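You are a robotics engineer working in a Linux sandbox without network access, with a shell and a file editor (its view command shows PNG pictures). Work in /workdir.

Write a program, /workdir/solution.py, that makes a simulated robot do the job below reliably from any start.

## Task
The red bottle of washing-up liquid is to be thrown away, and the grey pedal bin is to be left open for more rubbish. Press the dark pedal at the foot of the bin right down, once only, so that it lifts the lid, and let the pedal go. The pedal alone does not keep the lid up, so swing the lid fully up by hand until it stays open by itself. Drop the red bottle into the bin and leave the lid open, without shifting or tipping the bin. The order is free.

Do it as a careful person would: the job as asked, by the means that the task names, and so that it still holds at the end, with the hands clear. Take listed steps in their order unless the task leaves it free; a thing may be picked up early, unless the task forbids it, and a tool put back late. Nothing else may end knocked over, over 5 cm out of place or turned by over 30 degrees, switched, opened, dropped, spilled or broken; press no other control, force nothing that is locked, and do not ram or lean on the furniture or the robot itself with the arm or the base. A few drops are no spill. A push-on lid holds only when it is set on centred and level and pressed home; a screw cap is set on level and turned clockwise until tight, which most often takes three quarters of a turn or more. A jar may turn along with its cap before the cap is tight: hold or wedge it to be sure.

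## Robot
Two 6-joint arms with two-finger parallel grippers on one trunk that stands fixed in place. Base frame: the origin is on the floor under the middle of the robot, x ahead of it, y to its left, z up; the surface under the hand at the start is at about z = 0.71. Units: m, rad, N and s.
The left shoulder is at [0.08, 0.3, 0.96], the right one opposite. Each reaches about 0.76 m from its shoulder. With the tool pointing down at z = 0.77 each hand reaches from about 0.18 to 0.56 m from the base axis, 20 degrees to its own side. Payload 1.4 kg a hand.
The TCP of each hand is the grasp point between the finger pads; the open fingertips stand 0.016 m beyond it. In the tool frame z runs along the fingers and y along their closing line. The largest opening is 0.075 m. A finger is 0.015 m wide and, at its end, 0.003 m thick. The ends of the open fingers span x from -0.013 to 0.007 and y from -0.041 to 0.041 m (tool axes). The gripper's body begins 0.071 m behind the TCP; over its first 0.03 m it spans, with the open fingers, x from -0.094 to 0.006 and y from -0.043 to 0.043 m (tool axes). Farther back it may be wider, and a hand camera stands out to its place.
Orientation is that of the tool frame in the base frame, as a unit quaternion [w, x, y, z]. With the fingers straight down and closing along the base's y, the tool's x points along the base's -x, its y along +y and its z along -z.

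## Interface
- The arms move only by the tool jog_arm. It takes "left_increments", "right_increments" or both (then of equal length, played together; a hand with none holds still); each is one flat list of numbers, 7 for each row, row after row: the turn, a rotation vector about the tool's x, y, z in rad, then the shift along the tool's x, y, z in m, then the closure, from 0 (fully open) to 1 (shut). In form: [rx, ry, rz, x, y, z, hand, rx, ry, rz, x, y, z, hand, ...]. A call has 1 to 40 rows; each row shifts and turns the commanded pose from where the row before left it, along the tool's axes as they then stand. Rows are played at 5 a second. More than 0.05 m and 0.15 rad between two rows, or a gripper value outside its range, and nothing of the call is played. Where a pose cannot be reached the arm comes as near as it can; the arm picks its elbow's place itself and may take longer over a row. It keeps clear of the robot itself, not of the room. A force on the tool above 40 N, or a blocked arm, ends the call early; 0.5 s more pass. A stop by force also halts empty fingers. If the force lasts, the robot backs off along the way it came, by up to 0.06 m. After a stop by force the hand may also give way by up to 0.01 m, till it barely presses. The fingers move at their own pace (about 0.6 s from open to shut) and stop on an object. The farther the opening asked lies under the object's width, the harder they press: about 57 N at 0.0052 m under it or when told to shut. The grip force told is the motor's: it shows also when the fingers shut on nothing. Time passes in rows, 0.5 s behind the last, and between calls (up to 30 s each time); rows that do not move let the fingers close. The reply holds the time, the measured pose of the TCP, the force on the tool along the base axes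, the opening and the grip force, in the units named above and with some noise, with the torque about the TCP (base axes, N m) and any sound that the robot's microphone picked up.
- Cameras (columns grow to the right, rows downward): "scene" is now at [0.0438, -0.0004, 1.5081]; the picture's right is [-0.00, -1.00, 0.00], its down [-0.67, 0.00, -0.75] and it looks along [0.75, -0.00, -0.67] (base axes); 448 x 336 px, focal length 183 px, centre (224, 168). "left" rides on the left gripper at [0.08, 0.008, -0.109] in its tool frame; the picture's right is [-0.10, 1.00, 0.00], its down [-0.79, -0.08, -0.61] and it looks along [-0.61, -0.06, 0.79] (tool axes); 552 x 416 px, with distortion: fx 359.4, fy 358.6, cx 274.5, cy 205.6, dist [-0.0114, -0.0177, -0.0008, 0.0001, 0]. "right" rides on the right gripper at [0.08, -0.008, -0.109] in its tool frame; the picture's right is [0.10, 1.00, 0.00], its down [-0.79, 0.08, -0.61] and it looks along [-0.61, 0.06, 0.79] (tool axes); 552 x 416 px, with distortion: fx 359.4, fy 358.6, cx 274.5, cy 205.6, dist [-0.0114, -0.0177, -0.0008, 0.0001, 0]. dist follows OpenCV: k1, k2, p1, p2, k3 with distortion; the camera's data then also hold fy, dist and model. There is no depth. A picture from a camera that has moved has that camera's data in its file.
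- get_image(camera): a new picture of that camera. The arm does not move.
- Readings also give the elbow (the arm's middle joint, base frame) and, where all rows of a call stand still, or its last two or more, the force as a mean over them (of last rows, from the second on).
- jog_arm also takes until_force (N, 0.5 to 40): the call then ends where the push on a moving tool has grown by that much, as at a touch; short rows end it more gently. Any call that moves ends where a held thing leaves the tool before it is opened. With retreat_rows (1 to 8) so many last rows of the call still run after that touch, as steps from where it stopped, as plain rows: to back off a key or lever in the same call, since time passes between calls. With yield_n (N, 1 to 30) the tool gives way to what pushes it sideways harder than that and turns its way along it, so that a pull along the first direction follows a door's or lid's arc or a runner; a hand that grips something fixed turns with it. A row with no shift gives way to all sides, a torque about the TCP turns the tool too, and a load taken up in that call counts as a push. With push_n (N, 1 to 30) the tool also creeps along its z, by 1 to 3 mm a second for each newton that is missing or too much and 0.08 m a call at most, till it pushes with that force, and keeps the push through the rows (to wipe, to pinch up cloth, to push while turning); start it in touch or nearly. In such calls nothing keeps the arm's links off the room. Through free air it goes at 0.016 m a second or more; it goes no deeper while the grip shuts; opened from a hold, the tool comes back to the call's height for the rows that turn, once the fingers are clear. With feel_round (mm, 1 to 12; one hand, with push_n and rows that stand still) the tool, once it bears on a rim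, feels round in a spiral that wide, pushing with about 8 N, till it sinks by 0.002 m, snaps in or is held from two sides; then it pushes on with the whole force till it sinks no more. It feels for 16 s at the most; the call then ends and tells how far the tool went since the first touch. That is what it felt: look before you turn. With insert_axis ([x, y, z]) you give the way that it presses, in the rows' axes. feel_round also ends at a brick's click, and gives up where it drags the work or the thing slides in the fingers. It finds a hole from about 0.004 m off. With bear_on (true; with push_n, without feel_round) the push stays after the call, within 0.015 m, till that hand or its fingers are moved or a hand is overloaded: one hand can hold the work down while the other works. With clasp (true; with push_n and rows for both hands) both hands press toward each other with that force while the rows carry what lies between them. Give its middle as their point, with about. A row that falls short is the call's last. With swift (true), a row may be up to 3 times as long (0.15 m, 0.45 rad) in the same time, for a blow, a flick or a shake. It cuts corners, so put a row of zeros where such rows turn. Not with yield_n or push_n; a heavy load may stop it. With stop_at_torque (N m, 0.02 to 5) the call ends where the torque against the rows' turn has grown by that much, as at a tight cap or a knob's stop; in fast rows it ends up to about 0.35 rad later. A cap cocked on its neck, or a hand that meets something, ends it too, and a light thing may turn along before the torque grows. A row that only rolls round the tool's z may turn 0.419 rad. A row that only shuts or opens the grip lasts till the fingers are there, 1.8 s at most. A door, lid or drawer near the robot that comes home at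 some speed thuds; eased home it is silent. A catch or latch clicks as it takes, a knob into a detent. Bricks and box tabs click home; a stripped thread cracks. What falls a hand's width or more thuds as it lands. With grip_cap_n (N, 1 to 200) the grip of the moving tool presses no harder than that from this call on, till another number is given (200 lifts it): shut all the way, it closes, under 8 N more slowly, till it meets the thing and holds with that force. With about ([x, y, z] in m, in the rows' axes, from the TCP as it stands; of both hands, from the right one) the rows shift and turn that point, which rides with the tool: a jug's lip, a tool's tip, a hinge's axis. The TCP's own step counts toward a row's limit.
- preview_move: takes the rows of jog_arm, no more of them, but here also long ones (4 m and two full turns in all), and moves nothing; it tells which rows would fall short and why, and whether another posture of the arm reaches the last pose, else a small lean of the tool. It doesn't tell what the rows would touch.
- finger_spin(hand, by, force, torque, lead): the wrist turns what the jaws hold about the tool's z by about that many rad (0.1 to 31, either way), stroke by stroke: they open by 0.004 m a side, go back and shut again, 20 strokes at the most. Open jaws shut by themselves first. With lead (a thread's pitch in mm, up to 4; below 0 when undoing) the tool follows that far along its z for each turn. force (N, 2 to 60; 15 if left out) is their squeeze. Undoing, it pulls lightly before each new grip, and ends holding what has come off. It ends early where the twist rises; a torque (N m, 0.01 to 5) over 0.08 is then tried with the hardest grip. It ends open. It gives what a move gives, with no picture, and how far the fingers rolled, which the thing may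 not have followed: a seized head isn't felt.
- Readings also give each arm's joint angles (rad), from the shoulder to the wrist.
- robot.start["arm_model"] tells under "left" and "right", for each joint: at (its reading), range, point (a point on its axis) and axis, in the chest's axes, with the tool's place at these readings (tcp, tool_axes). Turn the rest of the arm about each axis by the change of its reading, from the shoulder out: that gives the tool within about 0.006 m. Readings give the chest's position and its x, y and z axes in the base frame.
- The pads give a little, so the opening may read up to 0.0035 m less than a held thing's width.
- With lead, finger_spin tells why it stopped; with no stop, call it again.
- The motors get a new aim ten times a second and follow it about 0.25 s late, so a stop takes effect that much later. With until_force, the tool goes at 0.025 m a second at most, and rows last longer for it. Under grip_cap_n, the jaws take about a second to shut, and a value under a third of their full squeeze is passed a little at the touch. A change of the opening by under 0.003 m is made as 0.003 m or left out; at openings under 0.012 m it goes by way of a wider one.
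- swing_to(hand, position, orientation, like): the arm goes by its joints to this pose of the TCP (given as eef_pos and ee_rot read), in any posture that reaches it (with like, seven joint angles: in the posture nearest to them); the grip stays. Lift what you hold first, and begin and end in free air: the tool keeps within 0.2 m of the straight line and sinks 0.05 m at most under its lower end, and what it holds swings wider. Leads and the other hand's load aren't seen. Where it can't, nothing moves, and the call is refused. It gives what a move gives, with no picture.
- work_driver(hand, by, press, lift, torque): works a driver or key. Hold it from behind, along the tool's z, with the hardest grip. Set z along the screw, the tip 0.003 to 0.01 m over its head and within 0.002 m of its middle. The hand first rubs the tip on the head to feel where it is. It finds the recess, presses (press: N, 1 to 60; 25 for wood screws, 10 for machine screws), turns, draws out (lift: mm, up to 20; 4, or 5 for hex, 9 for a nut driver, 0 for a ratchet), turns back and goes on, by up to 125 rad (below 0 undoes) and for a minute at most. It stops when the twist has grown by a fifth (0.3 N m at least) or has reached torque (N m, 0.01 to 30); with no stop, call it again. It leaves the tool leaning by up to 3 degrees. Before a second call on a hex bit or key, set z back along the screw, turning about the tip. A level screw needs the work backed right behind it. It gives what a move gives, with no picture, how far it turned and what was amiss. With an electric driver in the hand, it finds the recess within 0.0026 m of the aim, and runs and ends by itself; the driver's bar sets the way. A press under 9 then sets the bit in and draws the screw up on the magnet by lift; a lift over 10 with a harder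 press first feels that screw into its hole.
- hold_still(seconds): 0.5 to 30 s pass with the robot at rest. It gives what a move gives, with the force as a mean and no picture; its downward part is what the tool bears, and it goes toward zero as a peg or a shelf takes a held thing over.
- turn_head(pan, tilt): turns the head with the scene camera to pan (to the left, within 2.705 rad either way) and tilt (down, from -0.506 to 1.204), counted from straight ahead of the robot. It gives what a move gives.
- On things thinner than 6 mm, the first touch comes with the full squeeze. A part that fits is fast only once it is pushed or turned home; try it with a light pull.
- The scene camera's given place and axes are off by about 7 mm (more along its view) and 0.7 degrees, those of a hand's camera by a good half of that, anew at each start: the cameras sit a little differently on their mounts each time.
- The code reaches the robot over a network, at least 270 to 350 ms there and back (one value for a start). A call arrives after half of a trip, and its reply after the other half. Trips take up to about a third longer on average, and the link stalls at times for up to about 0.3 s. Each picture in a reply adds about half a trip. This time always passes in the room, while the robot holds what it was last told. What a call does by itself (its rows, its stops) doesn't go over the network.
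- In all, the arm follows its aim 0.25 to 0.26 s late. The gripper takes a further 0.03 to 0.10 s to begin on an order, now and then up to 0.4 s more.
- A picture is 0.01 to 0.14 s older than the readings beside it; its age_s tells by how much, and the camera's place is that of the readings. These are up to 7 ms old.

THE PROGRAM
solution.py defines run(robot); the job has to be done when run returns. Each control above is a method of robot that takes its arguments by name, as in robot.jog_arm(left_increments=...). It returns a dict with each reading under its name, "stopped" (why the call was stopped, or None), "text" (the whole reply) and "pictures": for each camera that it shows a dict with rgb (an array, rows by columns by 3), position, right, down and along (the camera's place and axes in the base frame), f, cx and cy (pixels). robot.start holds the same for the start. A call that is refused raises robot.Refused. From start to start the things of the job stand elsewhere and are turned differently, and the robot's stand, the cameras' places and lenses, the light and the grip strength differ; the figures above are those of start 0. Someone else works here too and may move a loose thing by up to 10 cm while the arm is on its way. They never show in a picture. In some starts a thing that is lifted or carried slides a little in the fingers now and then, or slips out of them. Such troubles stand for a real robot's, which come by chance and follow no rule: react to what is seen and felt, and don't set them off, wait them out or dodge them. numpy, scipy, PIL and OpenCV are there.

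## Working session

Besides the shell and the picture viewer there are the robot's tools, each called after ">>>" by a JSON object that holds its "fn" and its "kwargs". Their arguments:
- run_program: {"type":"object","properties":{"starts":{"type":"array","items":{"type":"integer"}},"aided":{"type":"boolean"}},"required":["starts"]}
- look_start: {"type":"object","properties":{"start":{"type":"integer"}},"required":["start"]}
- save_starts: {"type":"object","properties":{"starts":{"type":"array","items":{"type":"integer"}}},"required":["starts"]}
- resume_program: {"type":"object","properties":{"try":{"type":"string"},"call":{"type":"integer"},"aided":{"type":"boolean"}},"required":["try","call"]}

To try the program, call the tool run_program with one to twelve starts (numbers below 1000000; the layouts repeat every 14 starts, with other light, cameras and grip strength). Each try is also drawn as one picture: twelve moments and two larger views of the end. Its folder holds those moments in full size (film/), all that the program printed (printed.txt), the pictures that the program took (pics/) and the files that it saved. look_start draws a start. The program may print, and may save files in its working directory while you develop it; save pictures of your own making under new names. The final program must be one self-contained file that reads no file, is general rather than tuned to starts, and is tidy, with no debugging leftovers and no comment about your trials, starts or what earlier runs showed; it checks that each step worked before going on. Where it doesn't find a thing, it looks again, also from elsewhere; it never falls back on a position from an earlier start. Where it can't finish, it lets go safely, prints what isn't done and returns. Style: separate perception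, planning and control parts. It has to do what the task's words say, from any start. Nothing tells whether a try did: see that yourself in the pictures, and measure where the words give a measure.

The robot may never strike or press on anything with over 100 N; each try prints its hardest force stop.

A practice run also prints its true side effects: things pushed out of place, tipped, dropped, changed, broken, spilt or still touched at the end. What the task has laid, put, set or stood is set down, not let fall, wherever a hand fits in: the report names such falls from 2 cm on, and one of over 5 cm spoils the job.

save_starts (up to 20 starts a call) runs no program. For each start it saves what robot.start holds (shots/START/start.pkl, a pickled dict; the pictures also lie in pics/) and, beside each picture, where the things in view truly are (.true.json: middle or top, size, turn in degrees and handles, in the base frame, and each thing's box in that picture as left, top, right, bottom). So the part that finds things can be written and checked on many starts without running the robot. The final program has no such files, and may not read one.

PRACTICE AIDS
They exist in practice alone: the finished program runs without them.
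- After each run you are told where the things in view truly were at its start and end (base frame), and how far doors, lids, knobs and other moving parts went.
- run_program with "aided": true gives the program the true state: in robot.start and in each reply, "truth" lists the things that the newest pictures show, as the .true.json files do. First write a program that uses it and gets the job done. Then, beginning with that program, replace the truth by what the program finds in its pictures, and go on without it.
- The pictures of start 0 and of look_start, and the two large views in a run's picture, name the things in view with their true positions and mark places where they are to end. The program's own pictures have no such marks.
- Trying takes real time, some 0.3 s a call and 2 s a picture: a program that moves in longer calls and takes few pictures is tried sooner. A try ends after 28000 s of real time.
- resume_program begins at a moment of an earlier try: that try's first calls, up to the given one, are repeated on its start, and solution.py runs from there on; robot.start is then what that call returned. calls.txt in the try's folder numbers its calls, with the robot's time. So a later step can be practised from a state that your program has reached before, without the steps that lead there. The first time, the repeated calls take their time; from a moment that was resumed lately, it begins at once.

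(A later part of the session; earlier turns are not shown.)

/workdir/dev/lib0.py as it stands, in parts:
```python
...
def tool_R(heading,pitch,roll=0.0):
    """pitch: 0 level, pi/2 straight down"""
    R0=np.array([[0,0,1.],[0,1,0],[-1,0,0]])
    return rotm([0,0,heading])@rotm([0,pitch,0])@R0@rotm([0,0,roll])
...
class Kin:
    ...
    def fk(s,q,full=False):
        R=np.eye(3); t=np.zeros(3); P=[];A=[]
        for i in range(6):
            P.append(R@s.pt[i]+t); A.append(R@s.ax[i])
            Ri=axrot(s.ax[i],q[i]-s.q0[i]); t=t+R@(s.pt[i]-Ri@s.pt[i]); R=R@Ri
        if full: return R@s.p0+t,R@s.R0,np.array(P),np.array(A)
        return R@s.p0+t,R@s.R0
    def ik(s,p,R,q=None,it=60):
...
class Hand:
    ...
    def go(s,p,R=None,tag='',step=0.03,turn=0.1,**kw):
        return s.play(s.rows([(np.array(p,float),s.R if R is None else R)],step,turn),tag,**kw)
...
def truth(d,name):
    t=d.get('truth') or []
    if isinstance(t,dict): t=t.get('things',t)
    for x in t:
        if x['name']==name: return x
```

```bash
cd /workdir; cat > dev/sheet.py <<'E'
import sys
from PIL import Image, ImageDraw
out=sys.argv[1]; cols=int(sys.argv[2]); w=int(sys.argv[3]); fs=sys.argv[4:]
h=w*3//4
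W=Image.new('RGB',(cols*w,((len(fs)+cols-1)//cols)*h))
for i,f in enumerate(fs):
    im=Image.open(f).convert('RGB').resize((w,h),Image.BICUBIC); ImageDraw.Draw(im).text((3,3),f[-34:],fill=(255,255,0))
    W.paste(im,((i%cols)*w,(i//cols)*h))
W.save(out)
E
ls runs/003_start0/pics/*.png; python3 dev/sheet.py pics/a.png 3 552 $(ls runs/003_start0/pics/*.png | grep -v 000_)
```

```text
runs/003_start0/pics/000_left.png
runs/003_start0/pics/000_right.png
runs/003_start0/pics/000_scene.png
runs/003_start0/pics/006_right.png
runs/003_start0/pics/008_right.png
runs/003_start0/pics/011_right.png
runs/003_start0/pics/016_right.png
runs/003_start0/pics/018_right.png
runs/003_start0/pics/022_left.png
runs/003_start0/pics/025_left.png
```

View /workdir/pics/a.png

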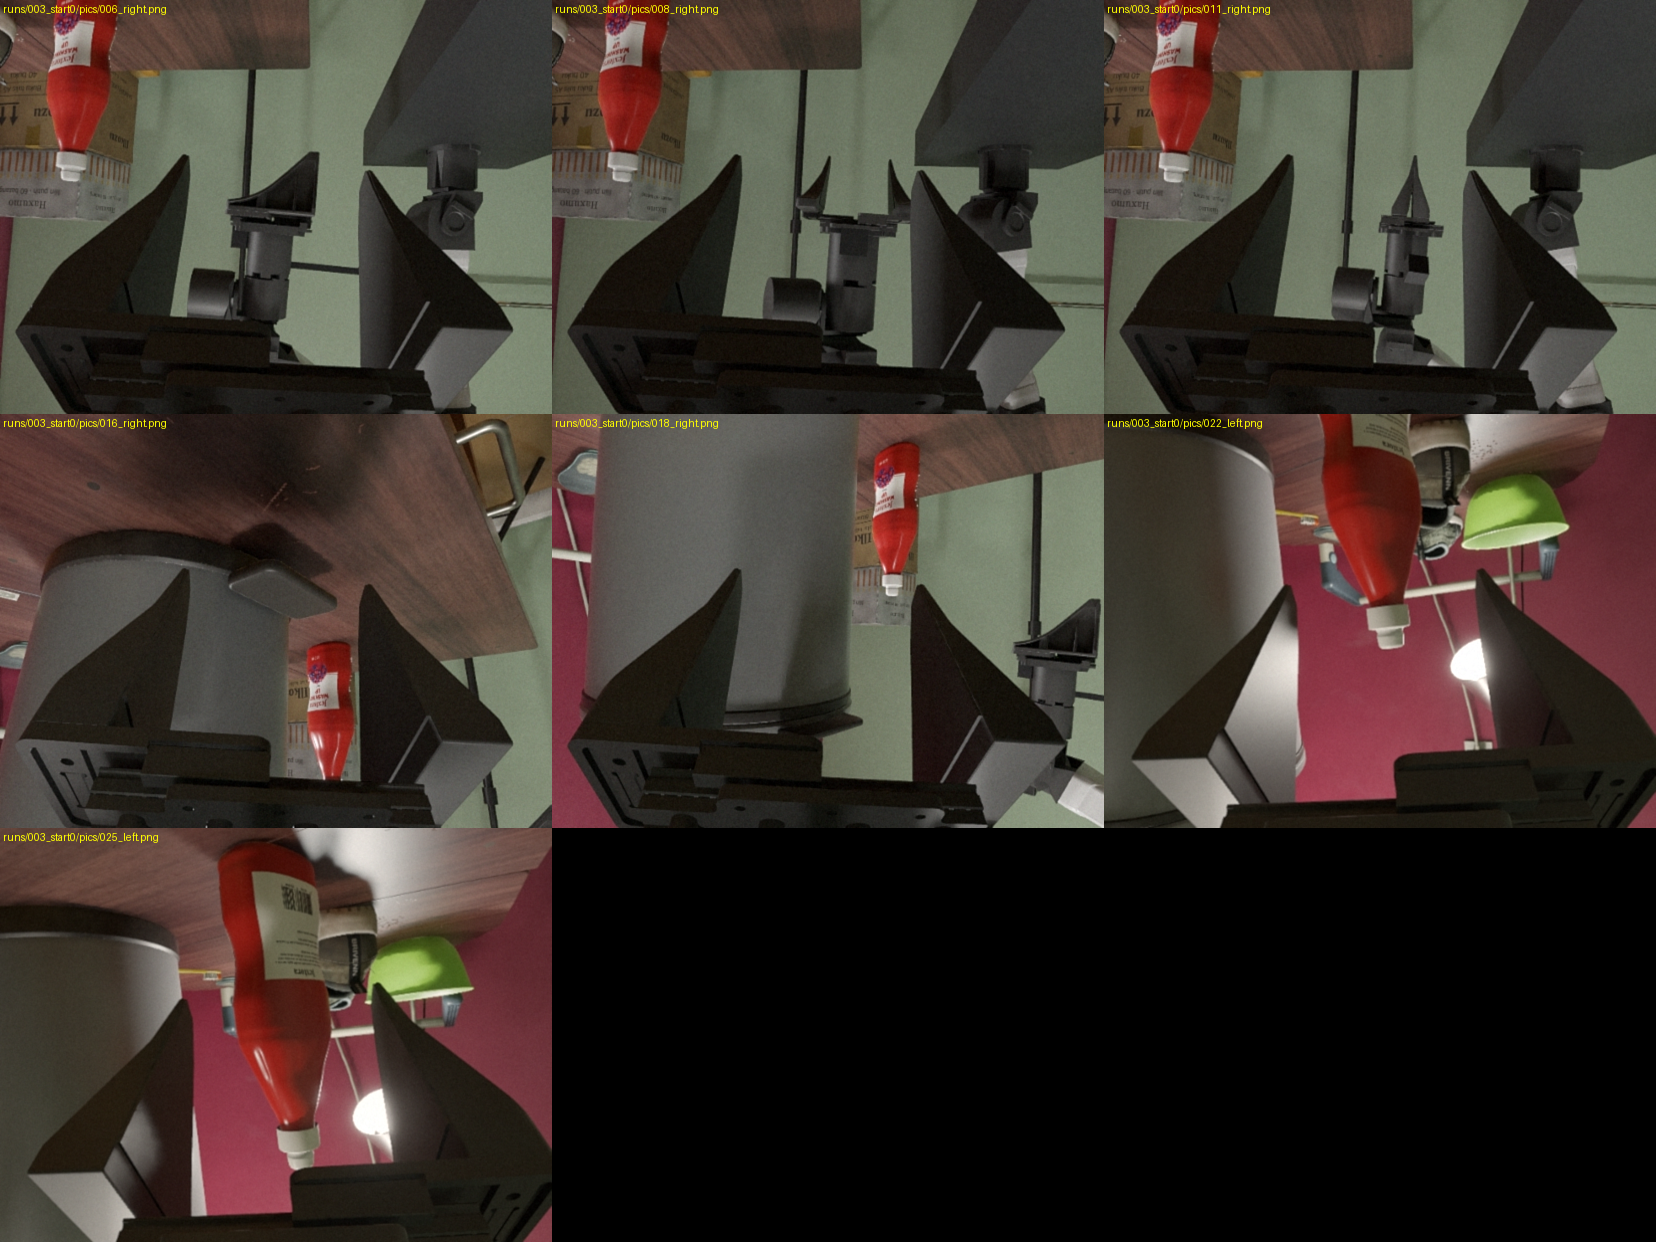

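```bash
cd /workdir; cat > dev/vis.py <<'E'
import json, numpy as np, cv2
from PIL import Image
def load(path):
    c=json.load(open(path.replace('.png','.json'))); c={k:(np.array(v) if isinstance(v,list) else v) for k,v in c.items()}
    c['rgb']=np.array(Image.open(path).convert('RGB')); return c
def proj(c,P):
    P=np.atleast_2d(P)-c['position']; z=P@c['along']; x=P@c['right']/z; y=P@c['down']/z
    if 'dist' in c:
        k1,k2,p1,p2,k3=c['dist']; r=x*x+y*y; s=1+k1*r+k2*r*r+k3*r**3
        x,y=x*s+2*p1*x*y+p2*(r+2*x*x), y*s+p1*(r+2*y*y)+2*p2*x*y
    return np.c_[c['cx']+c['f']*x,c['cy']+c.get('fy',c['f'])*y],z
E
python3 - <<'E'
import sys; sys.path.insert(0,'dev')
from vis import *; from lib0 import *
D=np.radians
ims=[]
for f,p,R in [('006',[0.2497,0.2501,0.9011],tool_R(0,D(90))),('008',[0.2517,0.2498,0.9005],tool_R(0,D(90),D(90))),('011',[0.2522,0.2492,0.9],tool_R(0,D(90),D(-90)))]:
    c=load(f'runs/003_start0/pics/{f}_right.png'); S=3
    im=cv2.resize((255*(c['rgb']/255.)**0.6).astype(np.uint8),None,fx=S,fy=S,interpolation=cv2.INTER_CUBIC)
    for a in np.arange(-0.12,0.121,0.02):
        for z in np.arange(-0.24,0.021,0.02):
            v=np.array([a,0,z]) if f=='006' else np.array([-0.044,a,z])
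            uv,_=proj(c,np.array(p)+R@v); 
            cv2.circle(im,tuple(((uv[0]+.5)*S).astype(int)),3 if abs(a)<1e-6 or abs(z)<1e-6 or abs(z+0.1)<1e-6 else 1,(255,255,0),-1)
    ims.append(im[130*S:390*S,170*S:390*S][::-1,::-1])
Image.fromarray(np.hstack(ims)).save('pics/a.png')
E
```

```text
(no output)
```

View /workdir/pics/a.png

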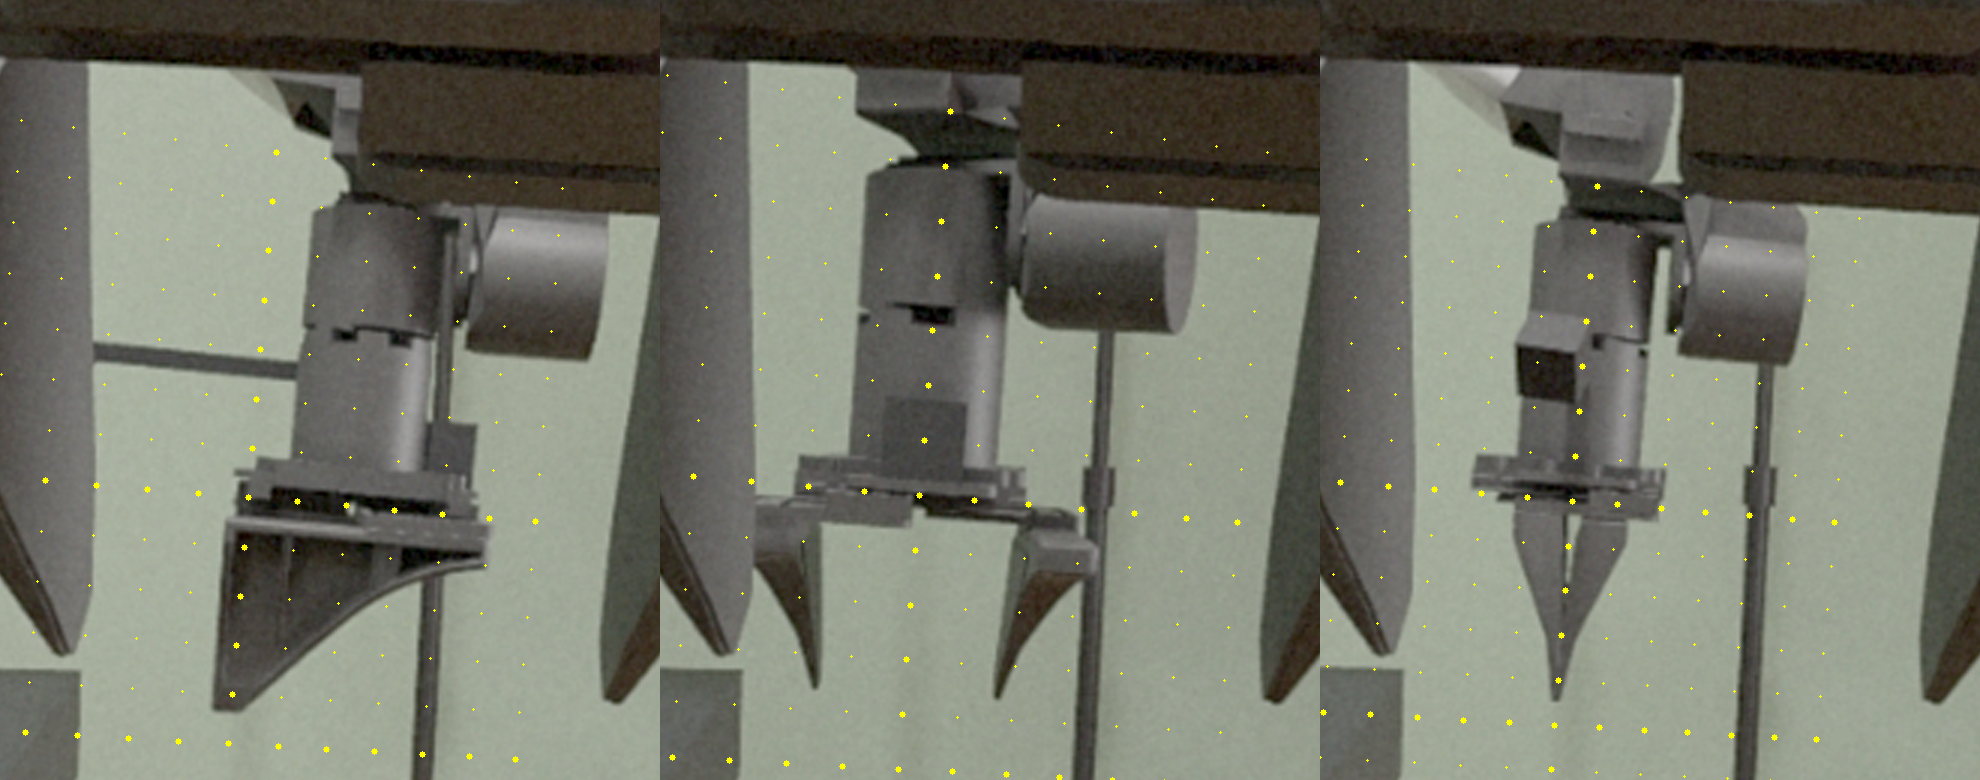

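```bash
cd /workdir; cat > dev/e3.py <<'E'
def st(d):
    a=truth(d,'pedal'); b=truth(d,'pedal bin lid'); c=truth(d,'pedal bin')
    print('    pedal',a and a['now'],'lid',b and b['now'],'bin',c and (c['centre'],c['yaw'],c['tilt']), [l for l in d['text'].split('\n') if 'sound' in l or 'mean' in l or 'hear' in l])
def run(robot):
    L=Hand(robot,'left'); R=Hand(robot,'right')
    D=np.radians
    L.g=1
    L.go([0.30,0.2,0.92])
    Rp=tool_R(D(-40),D(55))
    tip=np.array([0.39,-0.1,0.754])
    L.go(tip-0.016*Rp[:,2]+[-0.03,0.03,0.06],Rp)
    robot.get_image(camera='left')
    L.go(tip-0.016*Rp[:,2]+[0,0,0.015],Rp)
    robot.get_image(camera='left')
    robot.get_image(camera='scene')
    for i in range(14):
        d=L.go(L.p+[0,0,-0.005],step=0.003); st(d)
        if d['stopped'] or truth(d,'pedal')['now']>5.95: break
    d=L.go(L.p+[0,0,-0.005],step=0.003); st(d)
    robot.get_image(camera='left')
    robot.get_image(camera='scene')
    d=robot.hold_still(seconds=2); st(d)
    for i in range(8):
        d=L.go(L.p+[0,0,0.009],step=0.003); st(d)
    robot.get_image(camera='scene')
E
cat dev/lib0.py dev/e3.py > solution.py
python3 - <<'E'
import sys; sys.path.insert(0,'dev')
from lib0 import *
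np.set_printoptions(precision=2,suppress=True)
st=pickle.load(open('shots/0/start.pkl','rb'));D=np.radians
k=Kin(st,'left')
for p,R in [([0.38,-0.09,0.74],tool_R(D(-40),D(55)))]:
    print(k.ik(np.array(p),R))
E
```

```text
(array([ 0.91,  0.85,  1.7 , -0.01,  1.69,  0.17]), np.float64(3.109761171930611e-05))
```

>>> {"fn": "run_program", "kwargs": {"starts": [0], "aided": true}}

```text
start 0: the program ran to its end; ended at 41 s after 31 calls; force stops 0; side effects: bin is still touched; picture: runs/004_start0/film.png
truly, at the start (base frame, m): pedal middle [0.4, -0.1, 0.749], turned to -0.0 degrees (shut 0.0, open 6.0); pedal bin lid middle [0.549, -0.1, 1.073], turned to -0.0 degrees (shut 0.0, open 94.0); washing-up liquid middle [0.522, 0.168, 0.822], turned 20.0 degrees; pedal bin middle [0.55, -0.1, 0.882], turned -90.0 degrees; black tin lid middle [0.558, -0.385, 0.727], turned -90.0 degrees; black polish tin middle [0.558, -0.385, 0.719], turned -90.0 degrees; nail brush middle [0.56, -0.495, 0.727], turned -102.0 degrees; right desk drawer middle [0.411, -0.49, 0.615], slid to 0.0 (shut 0.0, open 0.26); sticker middle [0.712, -0.23, 0.71], turned -80.0 degrees; sponge middle [0.558, -0.615, 0.726]; left desk drawer middle [0.411, 0.01, 0.615], slid to 0.0 (shut 0.0, open 0.26); right trainer middle [0.762, 0.139, 0.758], turned -29.0 degrees; yellow toothbrush middle [0.757, -0.114, 0.718], turned 20.0 degrees
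truly, at the end (base frame, m): pedal middle [0.409, -0.109, 0.749], turned to -0.0 degrees (shut 0.0, open 6.0); pedal bin lid middle [0.558, -0.105, 1.073], turned to -0.0 degrees (shut 0.0, open 94.0); washing-up liquid middle [0.522, 0.168, 0.822], turned 20.0 degrees; pedal bin middle [0.559, -0.105, 0.882], turned -88.0 degrees; left desk drawer middle [0.411, 0.01, 0.615], slid to 0.0 (shut 0.0, open 0.26); black tin lid middle [0.558, -0.385, 0.727], turned -90.0 degrees; black polish tin middle [0.558, -0.385, 0.719], turned -90.0 degrees; nail brush middle [0.56, -0.495, 0.727], turned -102.0 degrees; right desk drawer middle [0.411, -0.49, 0.615], slid to 0.0 (shut 0.0, open 0.26); sticker middle [0.712, -0.23, 0.71], turned -80.0 degrees; sponge middle [0.558, -0.615, 0.726]; right trainer middle [0.762, 0.139, 0.758], turned -29.0 degrees
truly, parts that move: pedal turns from 0 (shut) to 6 (open) degrees: -0 at the start, -0 to 6.5 on the way, -0 at the end; pedal bin lid turns from 0 (shut) to 94 (open) degrees: -0 at the start, -0 to 68.2 on the way, -0 at the end; right desk drawer slides from 0 (shut) to 260 (open) mm: 0 at the start, 0 to 0 on the way, 0 at the end; left desk drawer slides from 0 (shut) to 260 (open) mm: 0 at the start, 0 to 0 on the way, 0 at the end
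 22.2 p [ 0.3792 -0.0989  0.7482] err [-0.0038 -0.0048  0.0261] rot [ 0.1 -0.5 -0.5] F [-6.7, 5.8, 11.5] w 0.0 41.2 q [0.92 0.85 1.67 0.01 1.7  0.17] stop None []
    pedal 6.5 lid 68.2 bin ([0.559, -0.105, 0.882], -88.0, 0) []
 left t 23.4 p [ 0.3792 -0.0989  0.7477] err [-0.0038 -0.0048  0.0306] rot [ 0.1 -0.5 -0.5] F [-9.2, 8.1, 15.6] w 0.0 41.6 q [0.92 0.85 1.67 0.01 1.7  0.17] stop None []
    pedal 6.5 lid 68.2 bin ([0.559, -0.105, 0.882], -88.0, 0) []
    pedal 6.5 lid 68.2 bin ([0.559, -0.105, 0.882], -88.0, 0) ['left_mean force: [-9.0, 7.33, 15.26]', 'right_mean force: [-0.15, 0.04, 0.19]']
 left t 28.8 p [ 0.3793 -0.099   0.7485] err [-0.0037 -0.0049  0.0224] rot [ 0.  -0.6 -0.5] F [-7.3, 5.4, 10.9] w 0.0 41.4 q [0.92 0.85 1.67 0.02 1.7  0.17] stop None []
    pedal 6.5 lid 68.2 bin ([0.559, -0.105, 0.882], -88.0, 0) []
 left t 30.4 p [ 0.3795 -0.0991  0.7495] err [-0.0035 -0.005   0.0144] rot [ 0.  -0.6 -0.5] F [-5.1, 2.2, 6.7] w 0.0 41.5 q [0.92 0.85 1.67 0.02 1.7  0.17] stop None []
    pedal 6.5 lid 68.2 bin ([0.559, -0.105, 0.882], -88.0, 0) []
 left t 32.0 p [ 0.3797 -0.0989  0.75  ] err [-0.0033 -0.0048  0.0059] rot [-0.1 -0.6 -0.6] F [-3.0, 0.2, 2.1] w 0.0 41.3 q [0.92 0.84 1.67 0.02 1.7  0.17] stop None []
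    pedal 6.5 lid 68.2 bin ([0.559, -0.105, 0.882], -88.0, 0) []
 left t 33.6 p [ 0.3792 -0.099   0.7511] err [-0.0038 -0.0049 -0.002 ] rot [-0.1 -0.5 -0.6] F [-0.4, -1.8, -1.5] w 0.0 41.4 q [0.92 0.84 1.67 0.02 1.7  0.17] stop None []
    pedal 6.4 lid 67.6 bin ([0.559, -0.105, 0.882], -88.0, 0) []
 left t 35.3 p [ 0.3785 -0.0986  0.7603] err [-0.0045 -0.0045 -0.0018] rot [-0.2 -0.3 -0.8] F [-2.1, -0.5, 0.6] w 0.0 41.8 q [0.92 0.82 1.67 0.05 1.7  0.17] stop None []
    pedal 4.4 lid 46.1 bin ([0.559, -0.105, 0.882], -88.0, 0) []
 left t 36.9 p [ 0.3784 -0.0986  0.7783] err [-0.0046 -0.0045  0.0072] rot [-0.3 -0.1 -0.7] F [-0.4, -0.5, 1.8] w 0.0 41.1 q [0.92 0.78 1.66 0.1  1.69 0.17] stop None []
    pedal 0.4 lid 4.4 bin ([0.559, -0.105, 0.882], -88.0, 0) []
 left t 38.5 p [ 0.3787 -0.0982  0.7809] err [-0.0043 -0.0041  0.0008] rot [-0.4 -0.  -0.8] F [-2.0, -1.3, 0.4] w 0.0 41.2 q [0.92 0.77 1.66 0.1  1.69 0.17] stop None []
    pedal 0.0 lid -0.0 bin ([0.559, -0.105, 0.882], -88.0, 0) ['heard: thud']
 left t 40.1 p [ 0.3781 -0.095   0.7813] err [-0.0049 -0.0009 -0.0078] rot [ 0.3  0.4 -0.6] F [-0.4, -0.6, -1.9] w 0.0 41.2 q [0.92 0.76 1.66 0.12 1.69 0.17] stop None []
    pedal -0.0 lid -0.0 bin ([0.559, -0.105, 0.882], -88.0, 0) []
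```

```bash
cd /workdir; head -32 runs/004_start0/printed.txt | cut -c1-170; python3 dev/sheet.py pics/a.png 3 552 $(ls runs/004_start0/pics/*.png | grep -v 000_)
```

```text
 left t 1.7 p [0.3043 0.1982 0.9195] err [ 0.0043 -0.0018 -0.0005] rot [-0.3  0.2 -0.2] F [4.4, -1.3, 0.5] w 0.0 41.1 q [0.34 0.15 1.91 1.08 1.56 0.32] stop None []
 left t 4.5 p [ 0.3528 -0.0585  0.8287] err [-0.0002  0.0056  0.0016] rot [-0.2  0.4  0.2] F [-4.2, 5.6, 1.6] w 0.0 41.3 q [0.91 0.52 1.86 0.16 1.69 0.18] stop None []
 left t 6.4 p [ 0.3743 -0.0907  0.7885] err [-0.0087  0.0034  0.0064] rot [ 0.2  0.3 -0.3] F [-9.2, 7.5, 4.4] w 0.0 41.4 q [0.92 0.73 1.69 0.13 1.69 0.18] stop None []
 left t 8.6 p [ 0.3746 -0.092   0.781 ] err [-0.0084  0.0021  0.0039] rot [ 0.4  0.4 -0.4] F [-7.6, 5.5, 3.4] w 0.0 40.8 q [0.92 0.75 1.68 0.12 1.69 0.18] stop None []
    pedal -0.0 lid -0.0 bin ([0.555, -0.103, 0.882], -89.0, 0) []
 left t 9.8 p [ 0.3746 -0.0926  0.7795] err [-0.0084  0.0015  0.0074] rot [ 0.4  0.4 -0.4] F [-8.8, 7.8, 5.0] w 0.0 41.0 q [0.92 0.76 1.68 0.11 1.69 0.18] stop None []
    pedal 0.0 lid -0.0 bin ([0.555, -0.103, 0.882], -89.0, 0) []
 left t 11.0 p [ 0.3746 -0.0926  0.7792] err [-0.0084  0.0015  0.0121] rot [ 0.4  0.4 -0.4] F [-8.2, 6.9, 7.4] w 0.0 41.5 q [0.92 0.76 1.68 0.11 1.69 0.18] stop None []
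    pedal 0.0 lid -0.0 bin ([0.555, -0.103, 0.882], -89.0, 0) []
 left t 12.3 p [ 0.3749 -0.0929  0.7788] err [-0.0081  0.0012  0.0167] rot [ 0.4  0.4 -0.4] F [-8.4, 8.6, 9.0] w 0.0 41.0 q [0.92 0.76 1.68 0.11 1.69 0.18] stop None []
    pedal 0.0 lid -0.0 bin ([0.556, -0.103, 0.882], -89.0, 0) []
 left t 13.5 p [ 0.375  -0.0932  0.7783] err [-0.008   0.0009  0.0212] rot [ 0.4  0.5 -0.5] F [-8.8, 9.3, 11.5] w 0.0 41.2 q [0.92 0.76 1.68 0.11 1.69 0.18] stop None []
    pedal 0.0 lid -0.0 bin ([0.556, -0.103, 0.882], -89.0, 0) []
 left t 14.7 p [ 0.3762 -0.0953  0.7781] err [-0.0068 -0.0012  0.026 ] rot [ 0.2  0.3 -0.6] F [-8.7, 9.1, 12.6] w 0.0 40.7 q [0.92 0.77 1.67 0.11 1.69 0.18] stop None []
    pedal 0.0 lid 0.1 bin ([0.557, -0.104, 0.882], -89.0, 0) []
 left t 15.9 p [ 0.3761 -0.0951  0.7768] err [-0.0069 -0.001   0.0297] rot [ 0.2  0.3 -0.4] F [-8.6, 8.5, 15.8] w 0.0 41.1 q [0.92 0.77 1.67 0.1  1.69 0.18] stop None []
    pedal 0.2 lid 2.2 bin ([0.557, -0.104, 0.882], -89.0, 0) []
 left t 17.1 p [ 0.3762 -0.0955  0.7732] err [-0.0068 -0.0014  0.0311] rot [ 0.2  0.3 -0.4] F [-7.7, 6.5, 15.1] w 0.0 40.9 q [0.92 0.78 1.67 0.1  1.69 0.18] stop None []
    pedal 1.0 lid 10.3 bin ([0.557, -0.104, 0.882], -89.0, 0) []
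 left t 18.4 p [ 0.3765 -0.096   0.7689] err [-0.0065 -0.0019  0.0318] rot [ 0.3  0.2 -0.7] F [-9.2, 8.0, 16.1] w 0.0 40.5 q [0.92 0.79 1.67 0.08 1.69 0.18] stop None []
    pedal 1.9 lid 20.1 bin ([0.557, -0.104, 0.882], -88.0, 0) []
 left t 19.7 p [ 0.3772 -0.0971  0.763 ] err [-0.0058 -0.003   0.0309] rot [ 0.1 -0.  -0.6] F [-5.9, 4.2, 13.5] w 0.0 41.3 q [0.92 0.81 1.67 0.06 1.7  0.18] stop None []
    pedal 3.3 lid 34.2 bin ([0.558, -0.104, 0.882], -88.0, 0) []
 left t 20.9 p [ 0.3782 -0.0981  0.7553] err [-0.0048 -0.004   0.0282] rot [ 0.1 -0.3 -0.6] F [-6.9, 4.2, 13.0] w 0.0 40.9 q [0.92 0.83 1.67 0.04 1.7  0.17] stop None []
    pedal 4.9 lid 51.7 bin ([0.558, -0.104, 0.882], -88.0, 0) ['heard: click']
 left t 22.2 p [ 0.3792 -0.0989  0.7482] err [-0.0038 -0.0048  0.0261] rot [ 0.1 -0.5 -0.5] F [-6.7, 5.8, 11.5] w 0.0 41.2 q [0.92 0.85 1.67 0.01 1.7  0.17] stop None []
    pedal 6.5 lid 68.2 bin ([0.559, -0.105, 0.882], -88.0, 0) []
 left t 23.4 p [ 0.3792 -0.0989  0.7477] err [-0.0038 -0.0048  0.0306] rot [ 0.1 -0.5 -0.5] F [-9.2, 8.1, 15.6] w 0.0 41.6 q [0.92 0.85 1.67 0.01 1.7  0.17] stop None []
    pedal 6.5 lid 68.2 bin ([0.559, -0.105, 0.882], -88.0, 0) []
    pedal 6.5 lid 68.2 bin ([0.559, -0.105, 0.882], -88.0, 0) ['left_mean force: [-9.0, 7.33, 15.26]', 'right_mean force: [-0.15, 0.04, 0.19]']
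 left t 28.8 p [ 0.3793 -0.099   0.7485] err [-0.0037 -0.0049  0.0224] rot [ 0.  -0.6 -0.5] F [-7.3, 5.4, 10.9] w 0.0 41.4 q [0.92 0.85 1.67 0.02 1.7  0.17] stop None []
    pedal 6.5 lid 68.2 bin ([0.559, -0.105, 0.882], -88.0, 0) []
```

View /workdir/pics/a.png

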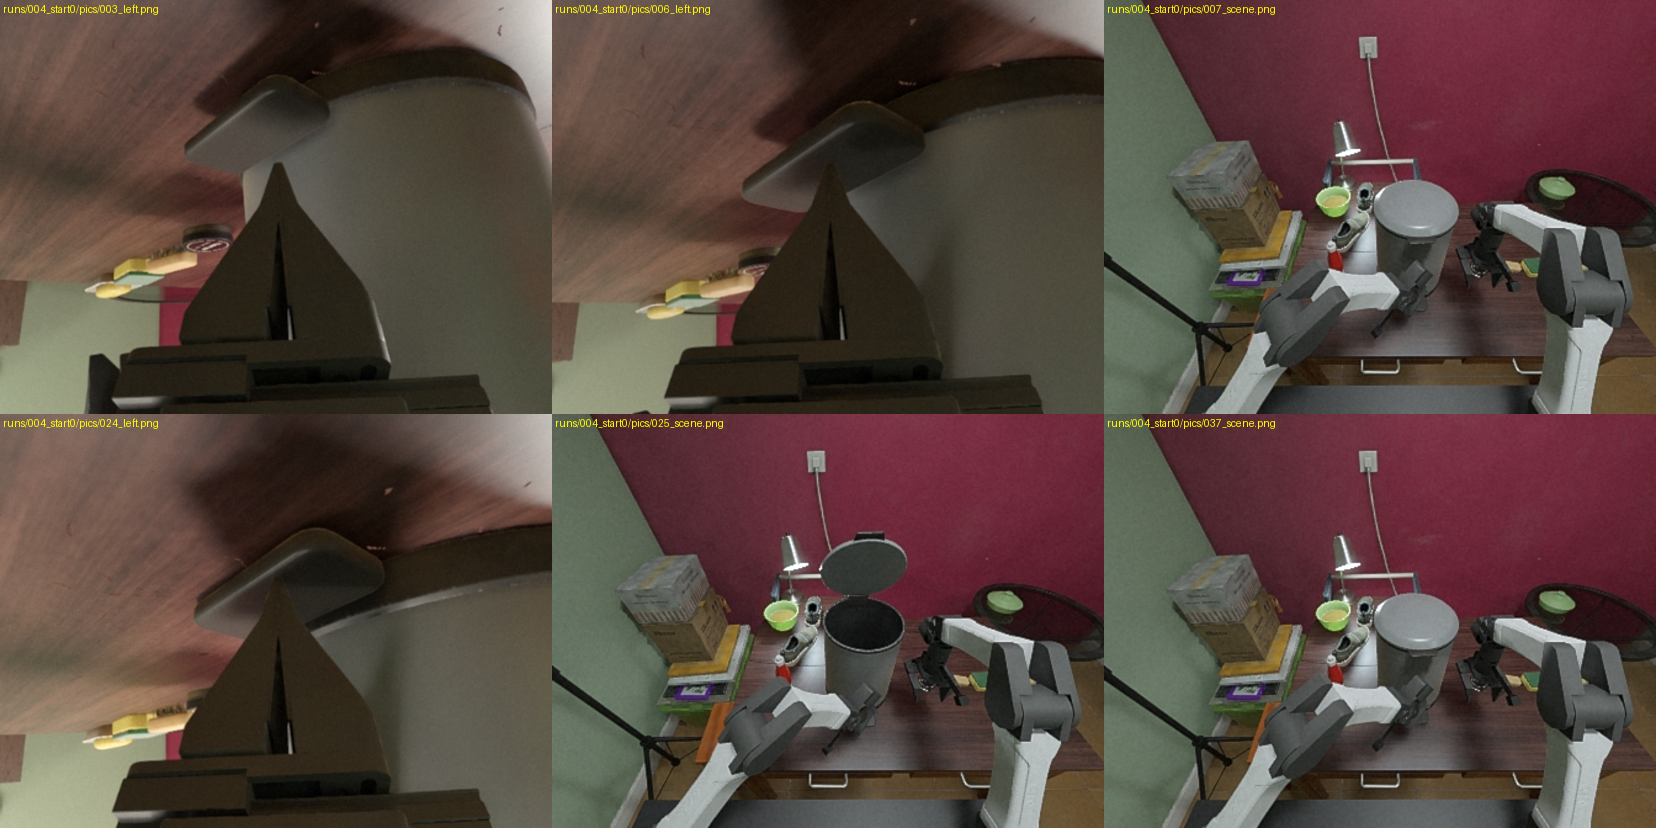

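```bash
cd /workdir; cat > dev/p0_head.py <<'E'
"""Throw the red bottle into the pedal bin and leave the lid open.

One hand holds the pedal down while the other swings the lid fully up. Then the
bottle is taken by its neck, lowered into the bin and let go.

The file has four parts: the shapes of the things, perception (pictures to
places), planning (places to clear arm paths) and control (the steps of the job,
each with its check). Units are m, rad, N and s, in the robot's base frame.
"""
from dataclasses import dataclass, replace
from itertools import product

import cv2
import numpy as np
from scipy import ndimage, optimize
from scipy.spatial.transform import Rotation

rad = np.radians
UP = np.array([0.0, 0.0, 1.0])


class Unfinished(Exception):
    """A step of the job could not be done."""


def turn_about(axis, angle):
    """Rotation matrices about base axis 0, 1 or 2, for an array of angles."""
    angle = np.asarray(angle, float)
    i, j = (axis + 1) % 3, (axis + 2) % 3
    out = np.zeros(angle.shape + (3, 3))
    out[..., axis, axis] = 1.0
    out[..., i, i] = out[..., j, j] = np.cos(angle)
    out[..., j, i] = np.sin(angle)
    out[..., i, j] = -np.sin(angle)
    return out


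def rotation_vector(matrix):
    return Rotation.from_matrix(matrix).as_rotvec()


def rotation_matrix(vector):
    return Rotation.from_rotvec(vector).as_matrix()


def length(vectors):
    return np.linalg.norm(vectors, axis=-1)


def unit(vectors):
    return vectors / length(vectors)[..., None]


def grid(*axes):
    """Every combination of the given values, one array for each axis."""
    return np.array(list(product(*axes)), float).T


E
cat > dev/p1_shapes.py <<'E'
# ------------------------------------------------------------------ shapes

DESK_Z = 0.71

BIN_RADIUS = 0.125
RIM_Z = DESK_Z + 0.345
HINGE = np.array([0.125, 0.0, DESK_Z + 0.349])      # in the bin's axes
LID_RADIUS = 0.128
LID_THICKNESS = 0.032
LID_BY_PEDAL = rad(65)                              # as far as the pedal lifts the lid
LID_OPEN = rad(94)
PEDAL_MIDDLE = np.array([-0.15, 0.0, DESK_Z + 0.044])   # of its top, in the bin's axes
PEDAL_TRAVEL = 0.028

BOTTLE_HEIGHT = 0.225
BOTTLE_RADIUS = 0.039


@dataclass(frozen=True)
class Bin:
    """The bin's place. Its own x runs from the pedal to the hinge."""
    x: float
    y: float
    yaw: float
    lid: float = 0.0

    @property
    def axes(self):
        return turn_about(2, self.yaw)

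    @property
    def lid_axes(self):
        return self.axes @ turn_about(1, self.lid)

    def point(self, local):
        return np.asarray(local) @ self.axes.T + [self.x, self.y, 0.0]

    def lid_point(self, local):
        """A point given from the hinge, in the axes of the shut lid."""
        return np.asarray(local) @ self.lid_axes.T + self.point(HINGE)


@dataclass(frozen=True)
class Bottle:
    """The bottle's axis, from the middle of its foot to the tip of its cap."""
    foot: np.ndarray
    tip: np.ndarray

    @property
    def axis(self):
        return unit(self.tip - self.foot)

    @property
    def upright(self):
        return self.axis[2] > 0.9

    def point(self, height):
        return self.foot + np.multiply.outer(height, self.axis)


E
cat > dev/p3_arm.py <<'E'
# ---------------------------------------------------------------- planning

LEVEL_TOOL = np.array([[0.0, 0.0, 1.0], [0.0, 1.0, 0.0], [-1.0, 0.0, 0.0]])
FINGERTIP = np.array([0.0, 0.0, 0.016])             # in the tool's axes
FULL_OPENING = 0.075


def tool_axes(heading, pitch, roll=0.0):
    """The tool's axes; pitch is 0 with level fingers and a right angle with them down."""
    return turn_about(2, heading) @ turn_about(1, pitch) @ LEVEL_TOOL @ turn_about(2, roll)


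def hand_balls(opening):
    """Balls (x, y, z, radius) that cover the hand, in the tool's axes; the fingertips come first."""
    gap = opening / 2
    tips = [(0.0, s * (gap + 0.002), z, 0.006) for z in (0.010, -0.005) for s in (-1, 1)]
    fingers = [(x, s * (gap + y), z, r) for s in (-1, 1) for x, y, z, r in (
        (-0.018, 0.004, -0.008, 0.007), (-0.002, 0.006, -0.026, 0.009), (-0.032, 0.007, -0.024, 0.009),
        (-0.003, 0.014, -0.050, 0.012), (-0.032, 0.014, -0.048, 0.012), (-0.055, 0.012, -0.044, 0.012),
        (-0.086, 0.015, -0.060, 0.012))]
    slide = [(x, y, -0.072, 0.014) for x in (-0.005, -0.044, -0.083) for y in (-0.033, 0.0, 0.033)]
    motors = [(-0.044, 0.0, z, 0.033) for z in (-0.10, -0.13, -0.16, -0.19)]
    camera = [(0.015, 0.0, -0.125, 0.012), (0.05, 0.0, -0.125, 0.012), (0.089, 0.0, -0.121, 0.028)]
    return np.array(tips + fingers + slide + motors + camera)


TIP_BALLS, FINGER_BALLS = 4, 18


class ArmModel:
    """Closed-form kinematics of one arm, for arrays of postures.

    A posture is (heading, shoulder, elbow, wrist pitch, wrist yaw, roll).
    """
    SHOULDER_OUT, UPPER_ARM, FOREARM, FOREARM_RISE, WRIST = 0.02, 0.264, 0.245, 0.06, 0.0739
    TCP_FROM_WRIST = np.array([0.044, 0.0, 0.1664])

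    def __init__(self, start, side):
        model = start["arm_model"][side]
        points = np.array(model["point"]) + start["chest position"]
        self.side = side
        self.base = np.array([points[0, 0], points[0, 1], points[1, 2]])
        limits = np.array(model["range"])[[0, 1, 3, 4, 5, 6]]
        limits[0] = -rad(100), rad(100)
        limits[4] -= np.pi / 2
        self.limits = limits

    def frames(self, posture):
        """The joints' places (shoulder, elbow, bend, wrist pitch, wrist yaw), the wrist's axes, the tool's."""
        heading, shoulder, elbow, pitch, yaw, roll = np.moveaxis(posture, -1, 0)
        plane = turn_about(2, heading)
        upper, fore, wrist = (plane @ turn_about(1, a - np.pi / 2)
                              for a in (shoulder, shoulder + elbow, shoulder + elbow + pitch))
        steps = [self.base + self.SHOULDER_OUT * plane[..., 0], self.UPPER_ARM * upper[..., 0],
                 self.FOREARM_RISE * fore[..., 2], self.FOREARM * fore[..., 0], self.WRIST * wrist[..., 0]]
        tool = wrist @ turn_about(2, yaw) @ LEVEL_TOOL @ turn_about(2, roll)
        return np.cumsum(steps, axis=0), wrist, tool

    def pose(self, posture):
        joints, _, tool = self.frames(posture)
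        return joints[-1] + tool @ self.TCP_FROM_WRIST, tool

    def posture(self, position, tool):
        """The posture for a pose, and the angle that it has to spare (below 0: out of reach)."""
        wrist = position - tool @ self.TCP_FROM_WRIST - self.base
        heading = np.arctan2(wrist[..., 1], wrist[..., 0])
        local = turn_about(2, -heading) @ tool
        yaw = np.arcsin(np.clip(local[..., 1, 2], -1, 1))
        lean = np.pi / 2 + np.arctan2(-local[..., 2, 2], local[..., 0, 2])
        roll = np.arctan2(local[..., 1, 0], local[..., 1, 1])
        out = length(wrist[..., :2]) - self.SHOULDER_OUT - self.WRIST * np.sin(lean)
        high = wrist[..., 2] - self.WRIST * np.cos(lean)
        span, upper, fore = np.hypot(out, high), self.UPPER_ARM, np.hypot(self.FOREARM, self.FOREARM_RISE)
        bend = np.arccos(np.clip((span ** 2 - upper ** 2 - fore ** 2) / (2 * upper * fore), -1, 1))
        shoulder = np.arctan2(out, high) - np.arctan2(fore * np.sin(bend), upper + fore * np.cos(bend))
        elbow = bend + np.arctan2(self.FOREARM_RISE, self.FOREARM)
        posture = np.stack([heading, shoulder, elbow, lean - shoulder - elbow, yaw, roll], -1)
        spare = np.minimum(posture - self.limits[:, 0], self.limits[:, 1] - posture).min(-1)
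        stretch = bend - 0.15 - 10 * np.maximum(span - upper - fore, 0)
        return posture, np.minimum(spare, stretch)

    def balls(self, posture, opening, load=None):
        """Middles and radii of balls that cover the hand, the arm and, last, a load given in the tool's axes."""
        (shoulder, elbow, bend, pitch, yaw), wrist, tool = self.frames(posture)
        tcp = yaw + tool @ self.TCP_FROM_WRIST
        links = [(yaw + 0.068 * wrist[..., 2], 0.042), (pitch, 0.048), (elbow, 0.062)]
        links += [(bend + t * (pitch - bend), 0.04) for t in (0.2, 0.4, 0.6, 0.8)]
        links += [(shoulder + t * (elbow - shoulder), 0.048) for t in (0.5, 0.75)]
        parts = [hand_balls(opening)] + ([] if load is None else [load])
        middles = [tcp[..., None, :] + part[:, :3] @ np.swapaxes(tool, -1, -2) for part in parts]
        radii = [part[:, 3] for part in parts]
        middles.insert(1, np.stack([middle for middle, _ in links], -2))
        radii.insert(1, [radius for _, radius in links])
        return np.concatenate(middles, -2), np.concatenate(radii)


def box_gap(*overs):
    """Signed distance to a box or a cylinder, from how far a point lies beyond each of its bounds."""
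    overs = np.stack(np.broadcast_arrays(*overs), -1)
    return length(np.maximum(overs, 0)) + np.minimum(overs.max(-1), 0)


E
python3 - <<'E'
import sys,pickle; sys.path.insert(0,'dev')
exec(open('dev/p0_head.py').read()+open('dev/p1_shapes.py').read()+open('dev/p3_arm.py').read())
from lib0 import Kin
st=pickle.load(open('shots/0/start.pkl','rb'))
rng=np.random.default_rng(0)
for side in('left','right'):
    k=Kin(st,side); m=ArmModel(st,side)
    for i in range(4):
        q=k.q0+rng.uniform(-.5,.5,6); p,R=k.fk(q); c,sp=m.posture(p,R); p2,R2=m.pose(c)
        print(np.round(q,3),np.round(c,3),round(sp,2),np.abs(p2-p).max().round(5),np.abs(R2-R).max().round(5))
from vis import *
c=load('runs/004_start0/pics/025_scene.png'); S=3
im=cv2.resize(c['rgb'],None,fx=S,fy=S,interpolation=cv2.INTER_CUBIC)
for side,p,R,w in(('left',[0.3792,-0.0989,0.7477],tool_axes(rad(-40),rad(55)),0),('right',[0.3985,-0.299,0.8837],tool_axes(0,rad(90)),.075)):
    m=ArmModel(st,side); P,r=m.balls(m.posture(np.array(p),R)[0],w); uv,z=proj(c,P)
    for a,b,rr in zip(uv,z,r): cv2.circle(im,tuple(((a+.5)*S).astype(int)),int(rr/b*c['f']*S),(255,255,0),1)
Image.fromarray(im[250:]).save('pics/a.png')
E
```

```text
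[0.142 0.236 1.168 0.556 1.877 0.409] [-0.142  0.236  1.169  0.556  0.307 -0.409] 0.78 0.0 0.0
[ 0.112  0.696  1.671  1.475  1.88  -0.501] [-0.112  0.696  1.671  1.475  0.309  0.501] 0.06 0.0 0.0
[ 0.363 -0.     1.857  0.715  1.927  0.037] [-0.363 -0.     1.857  0.715  0.356 -0.038] 0.82 0.0 0.0
[-0.195  0.389  1.156  0.664  1.735  0.143] [ 0.195  0.389  1.156  0.664  0.164 -0.143] 0.77 0.0 0.0
[0.12  0.352 2.127 1.519 1.76  0.145] [ 0.12   0.352  2.126  1.519 -0.189  0.145] 0.02 0.0 0.0
[ 0.193  0.357  1.265  1.26   1.6   -0.195] [ 0.193  0.358  1.264  1.26  -0.029 -0.195] 0.28 0.0 0.0
[-0.009  0.858  2.063  0.896  1.646 -0.184] [-0.009  0.858  2.063  0.897 -0.075 -0.184] 0.64 0.0 0.0
[0.099 0.306 1.521 1.429 1.302 0.118] [0.099 0.307 1.521 1.429 0.269 0.117] 0.11 0.0 0.0
```

View /workdir/pics/a.png

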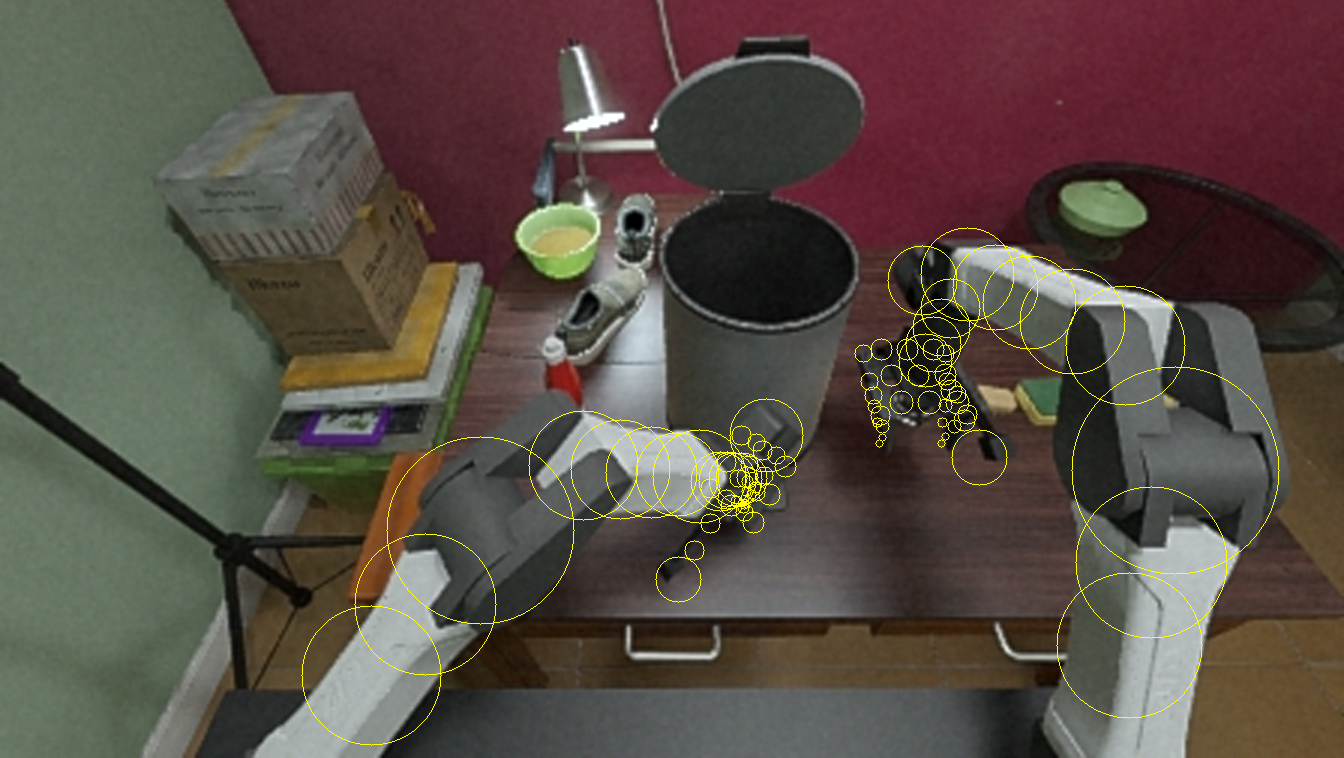

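```bash
cd /workdir; sed -i 's/links += \[(bend + t \* (pitch - bend), 0.04) for t in (0.2, 0.4, 0.6, 0.8)\]/links += [(bend + t * (pitch - bend), 0.052 - 0.018 * t) for t in (0.05, 0.25, 0.45, 0.65, 0.85)]/' dev/p3_arm.py
python3 - <<'E'
import sys,pickle,json; sys.path.insert(0,'dev')
exec(open('dev/p0_head.py').read()+open('dev/p1_shapes.py').read())
from vis import *
ims=[]
for s in (1,2,3,4,6,9):
    c=load(f'shots/{s}/pics/000_scene.png'); T={t['name']:t for t in json.load(open(f'shots/{s}/pics/000_scene.true.json'))['things']}
    b=Bin(*T['pedal bin']['centre'][:2],rad(T['pedal bin']['yaw']+90))
    uv,_=proj(c,b.point([0,0,0.92])); u,v=uv[0].astype(int)
    crop=c['rgb'][v-72:v+72,u-55:u+55]
    ims.append(cv2.resize((255*(crop/255.)**0.75).astype(np.uint8),None,fx=5,fy=5,interpolation=cv2.INTER_CUBIC))
Image.fromarray(np.vstack([np.hstack(ims[:3]),np.hstack(ims[3:])])).save('pics/a.png')
E
```

```text
(no output)
```

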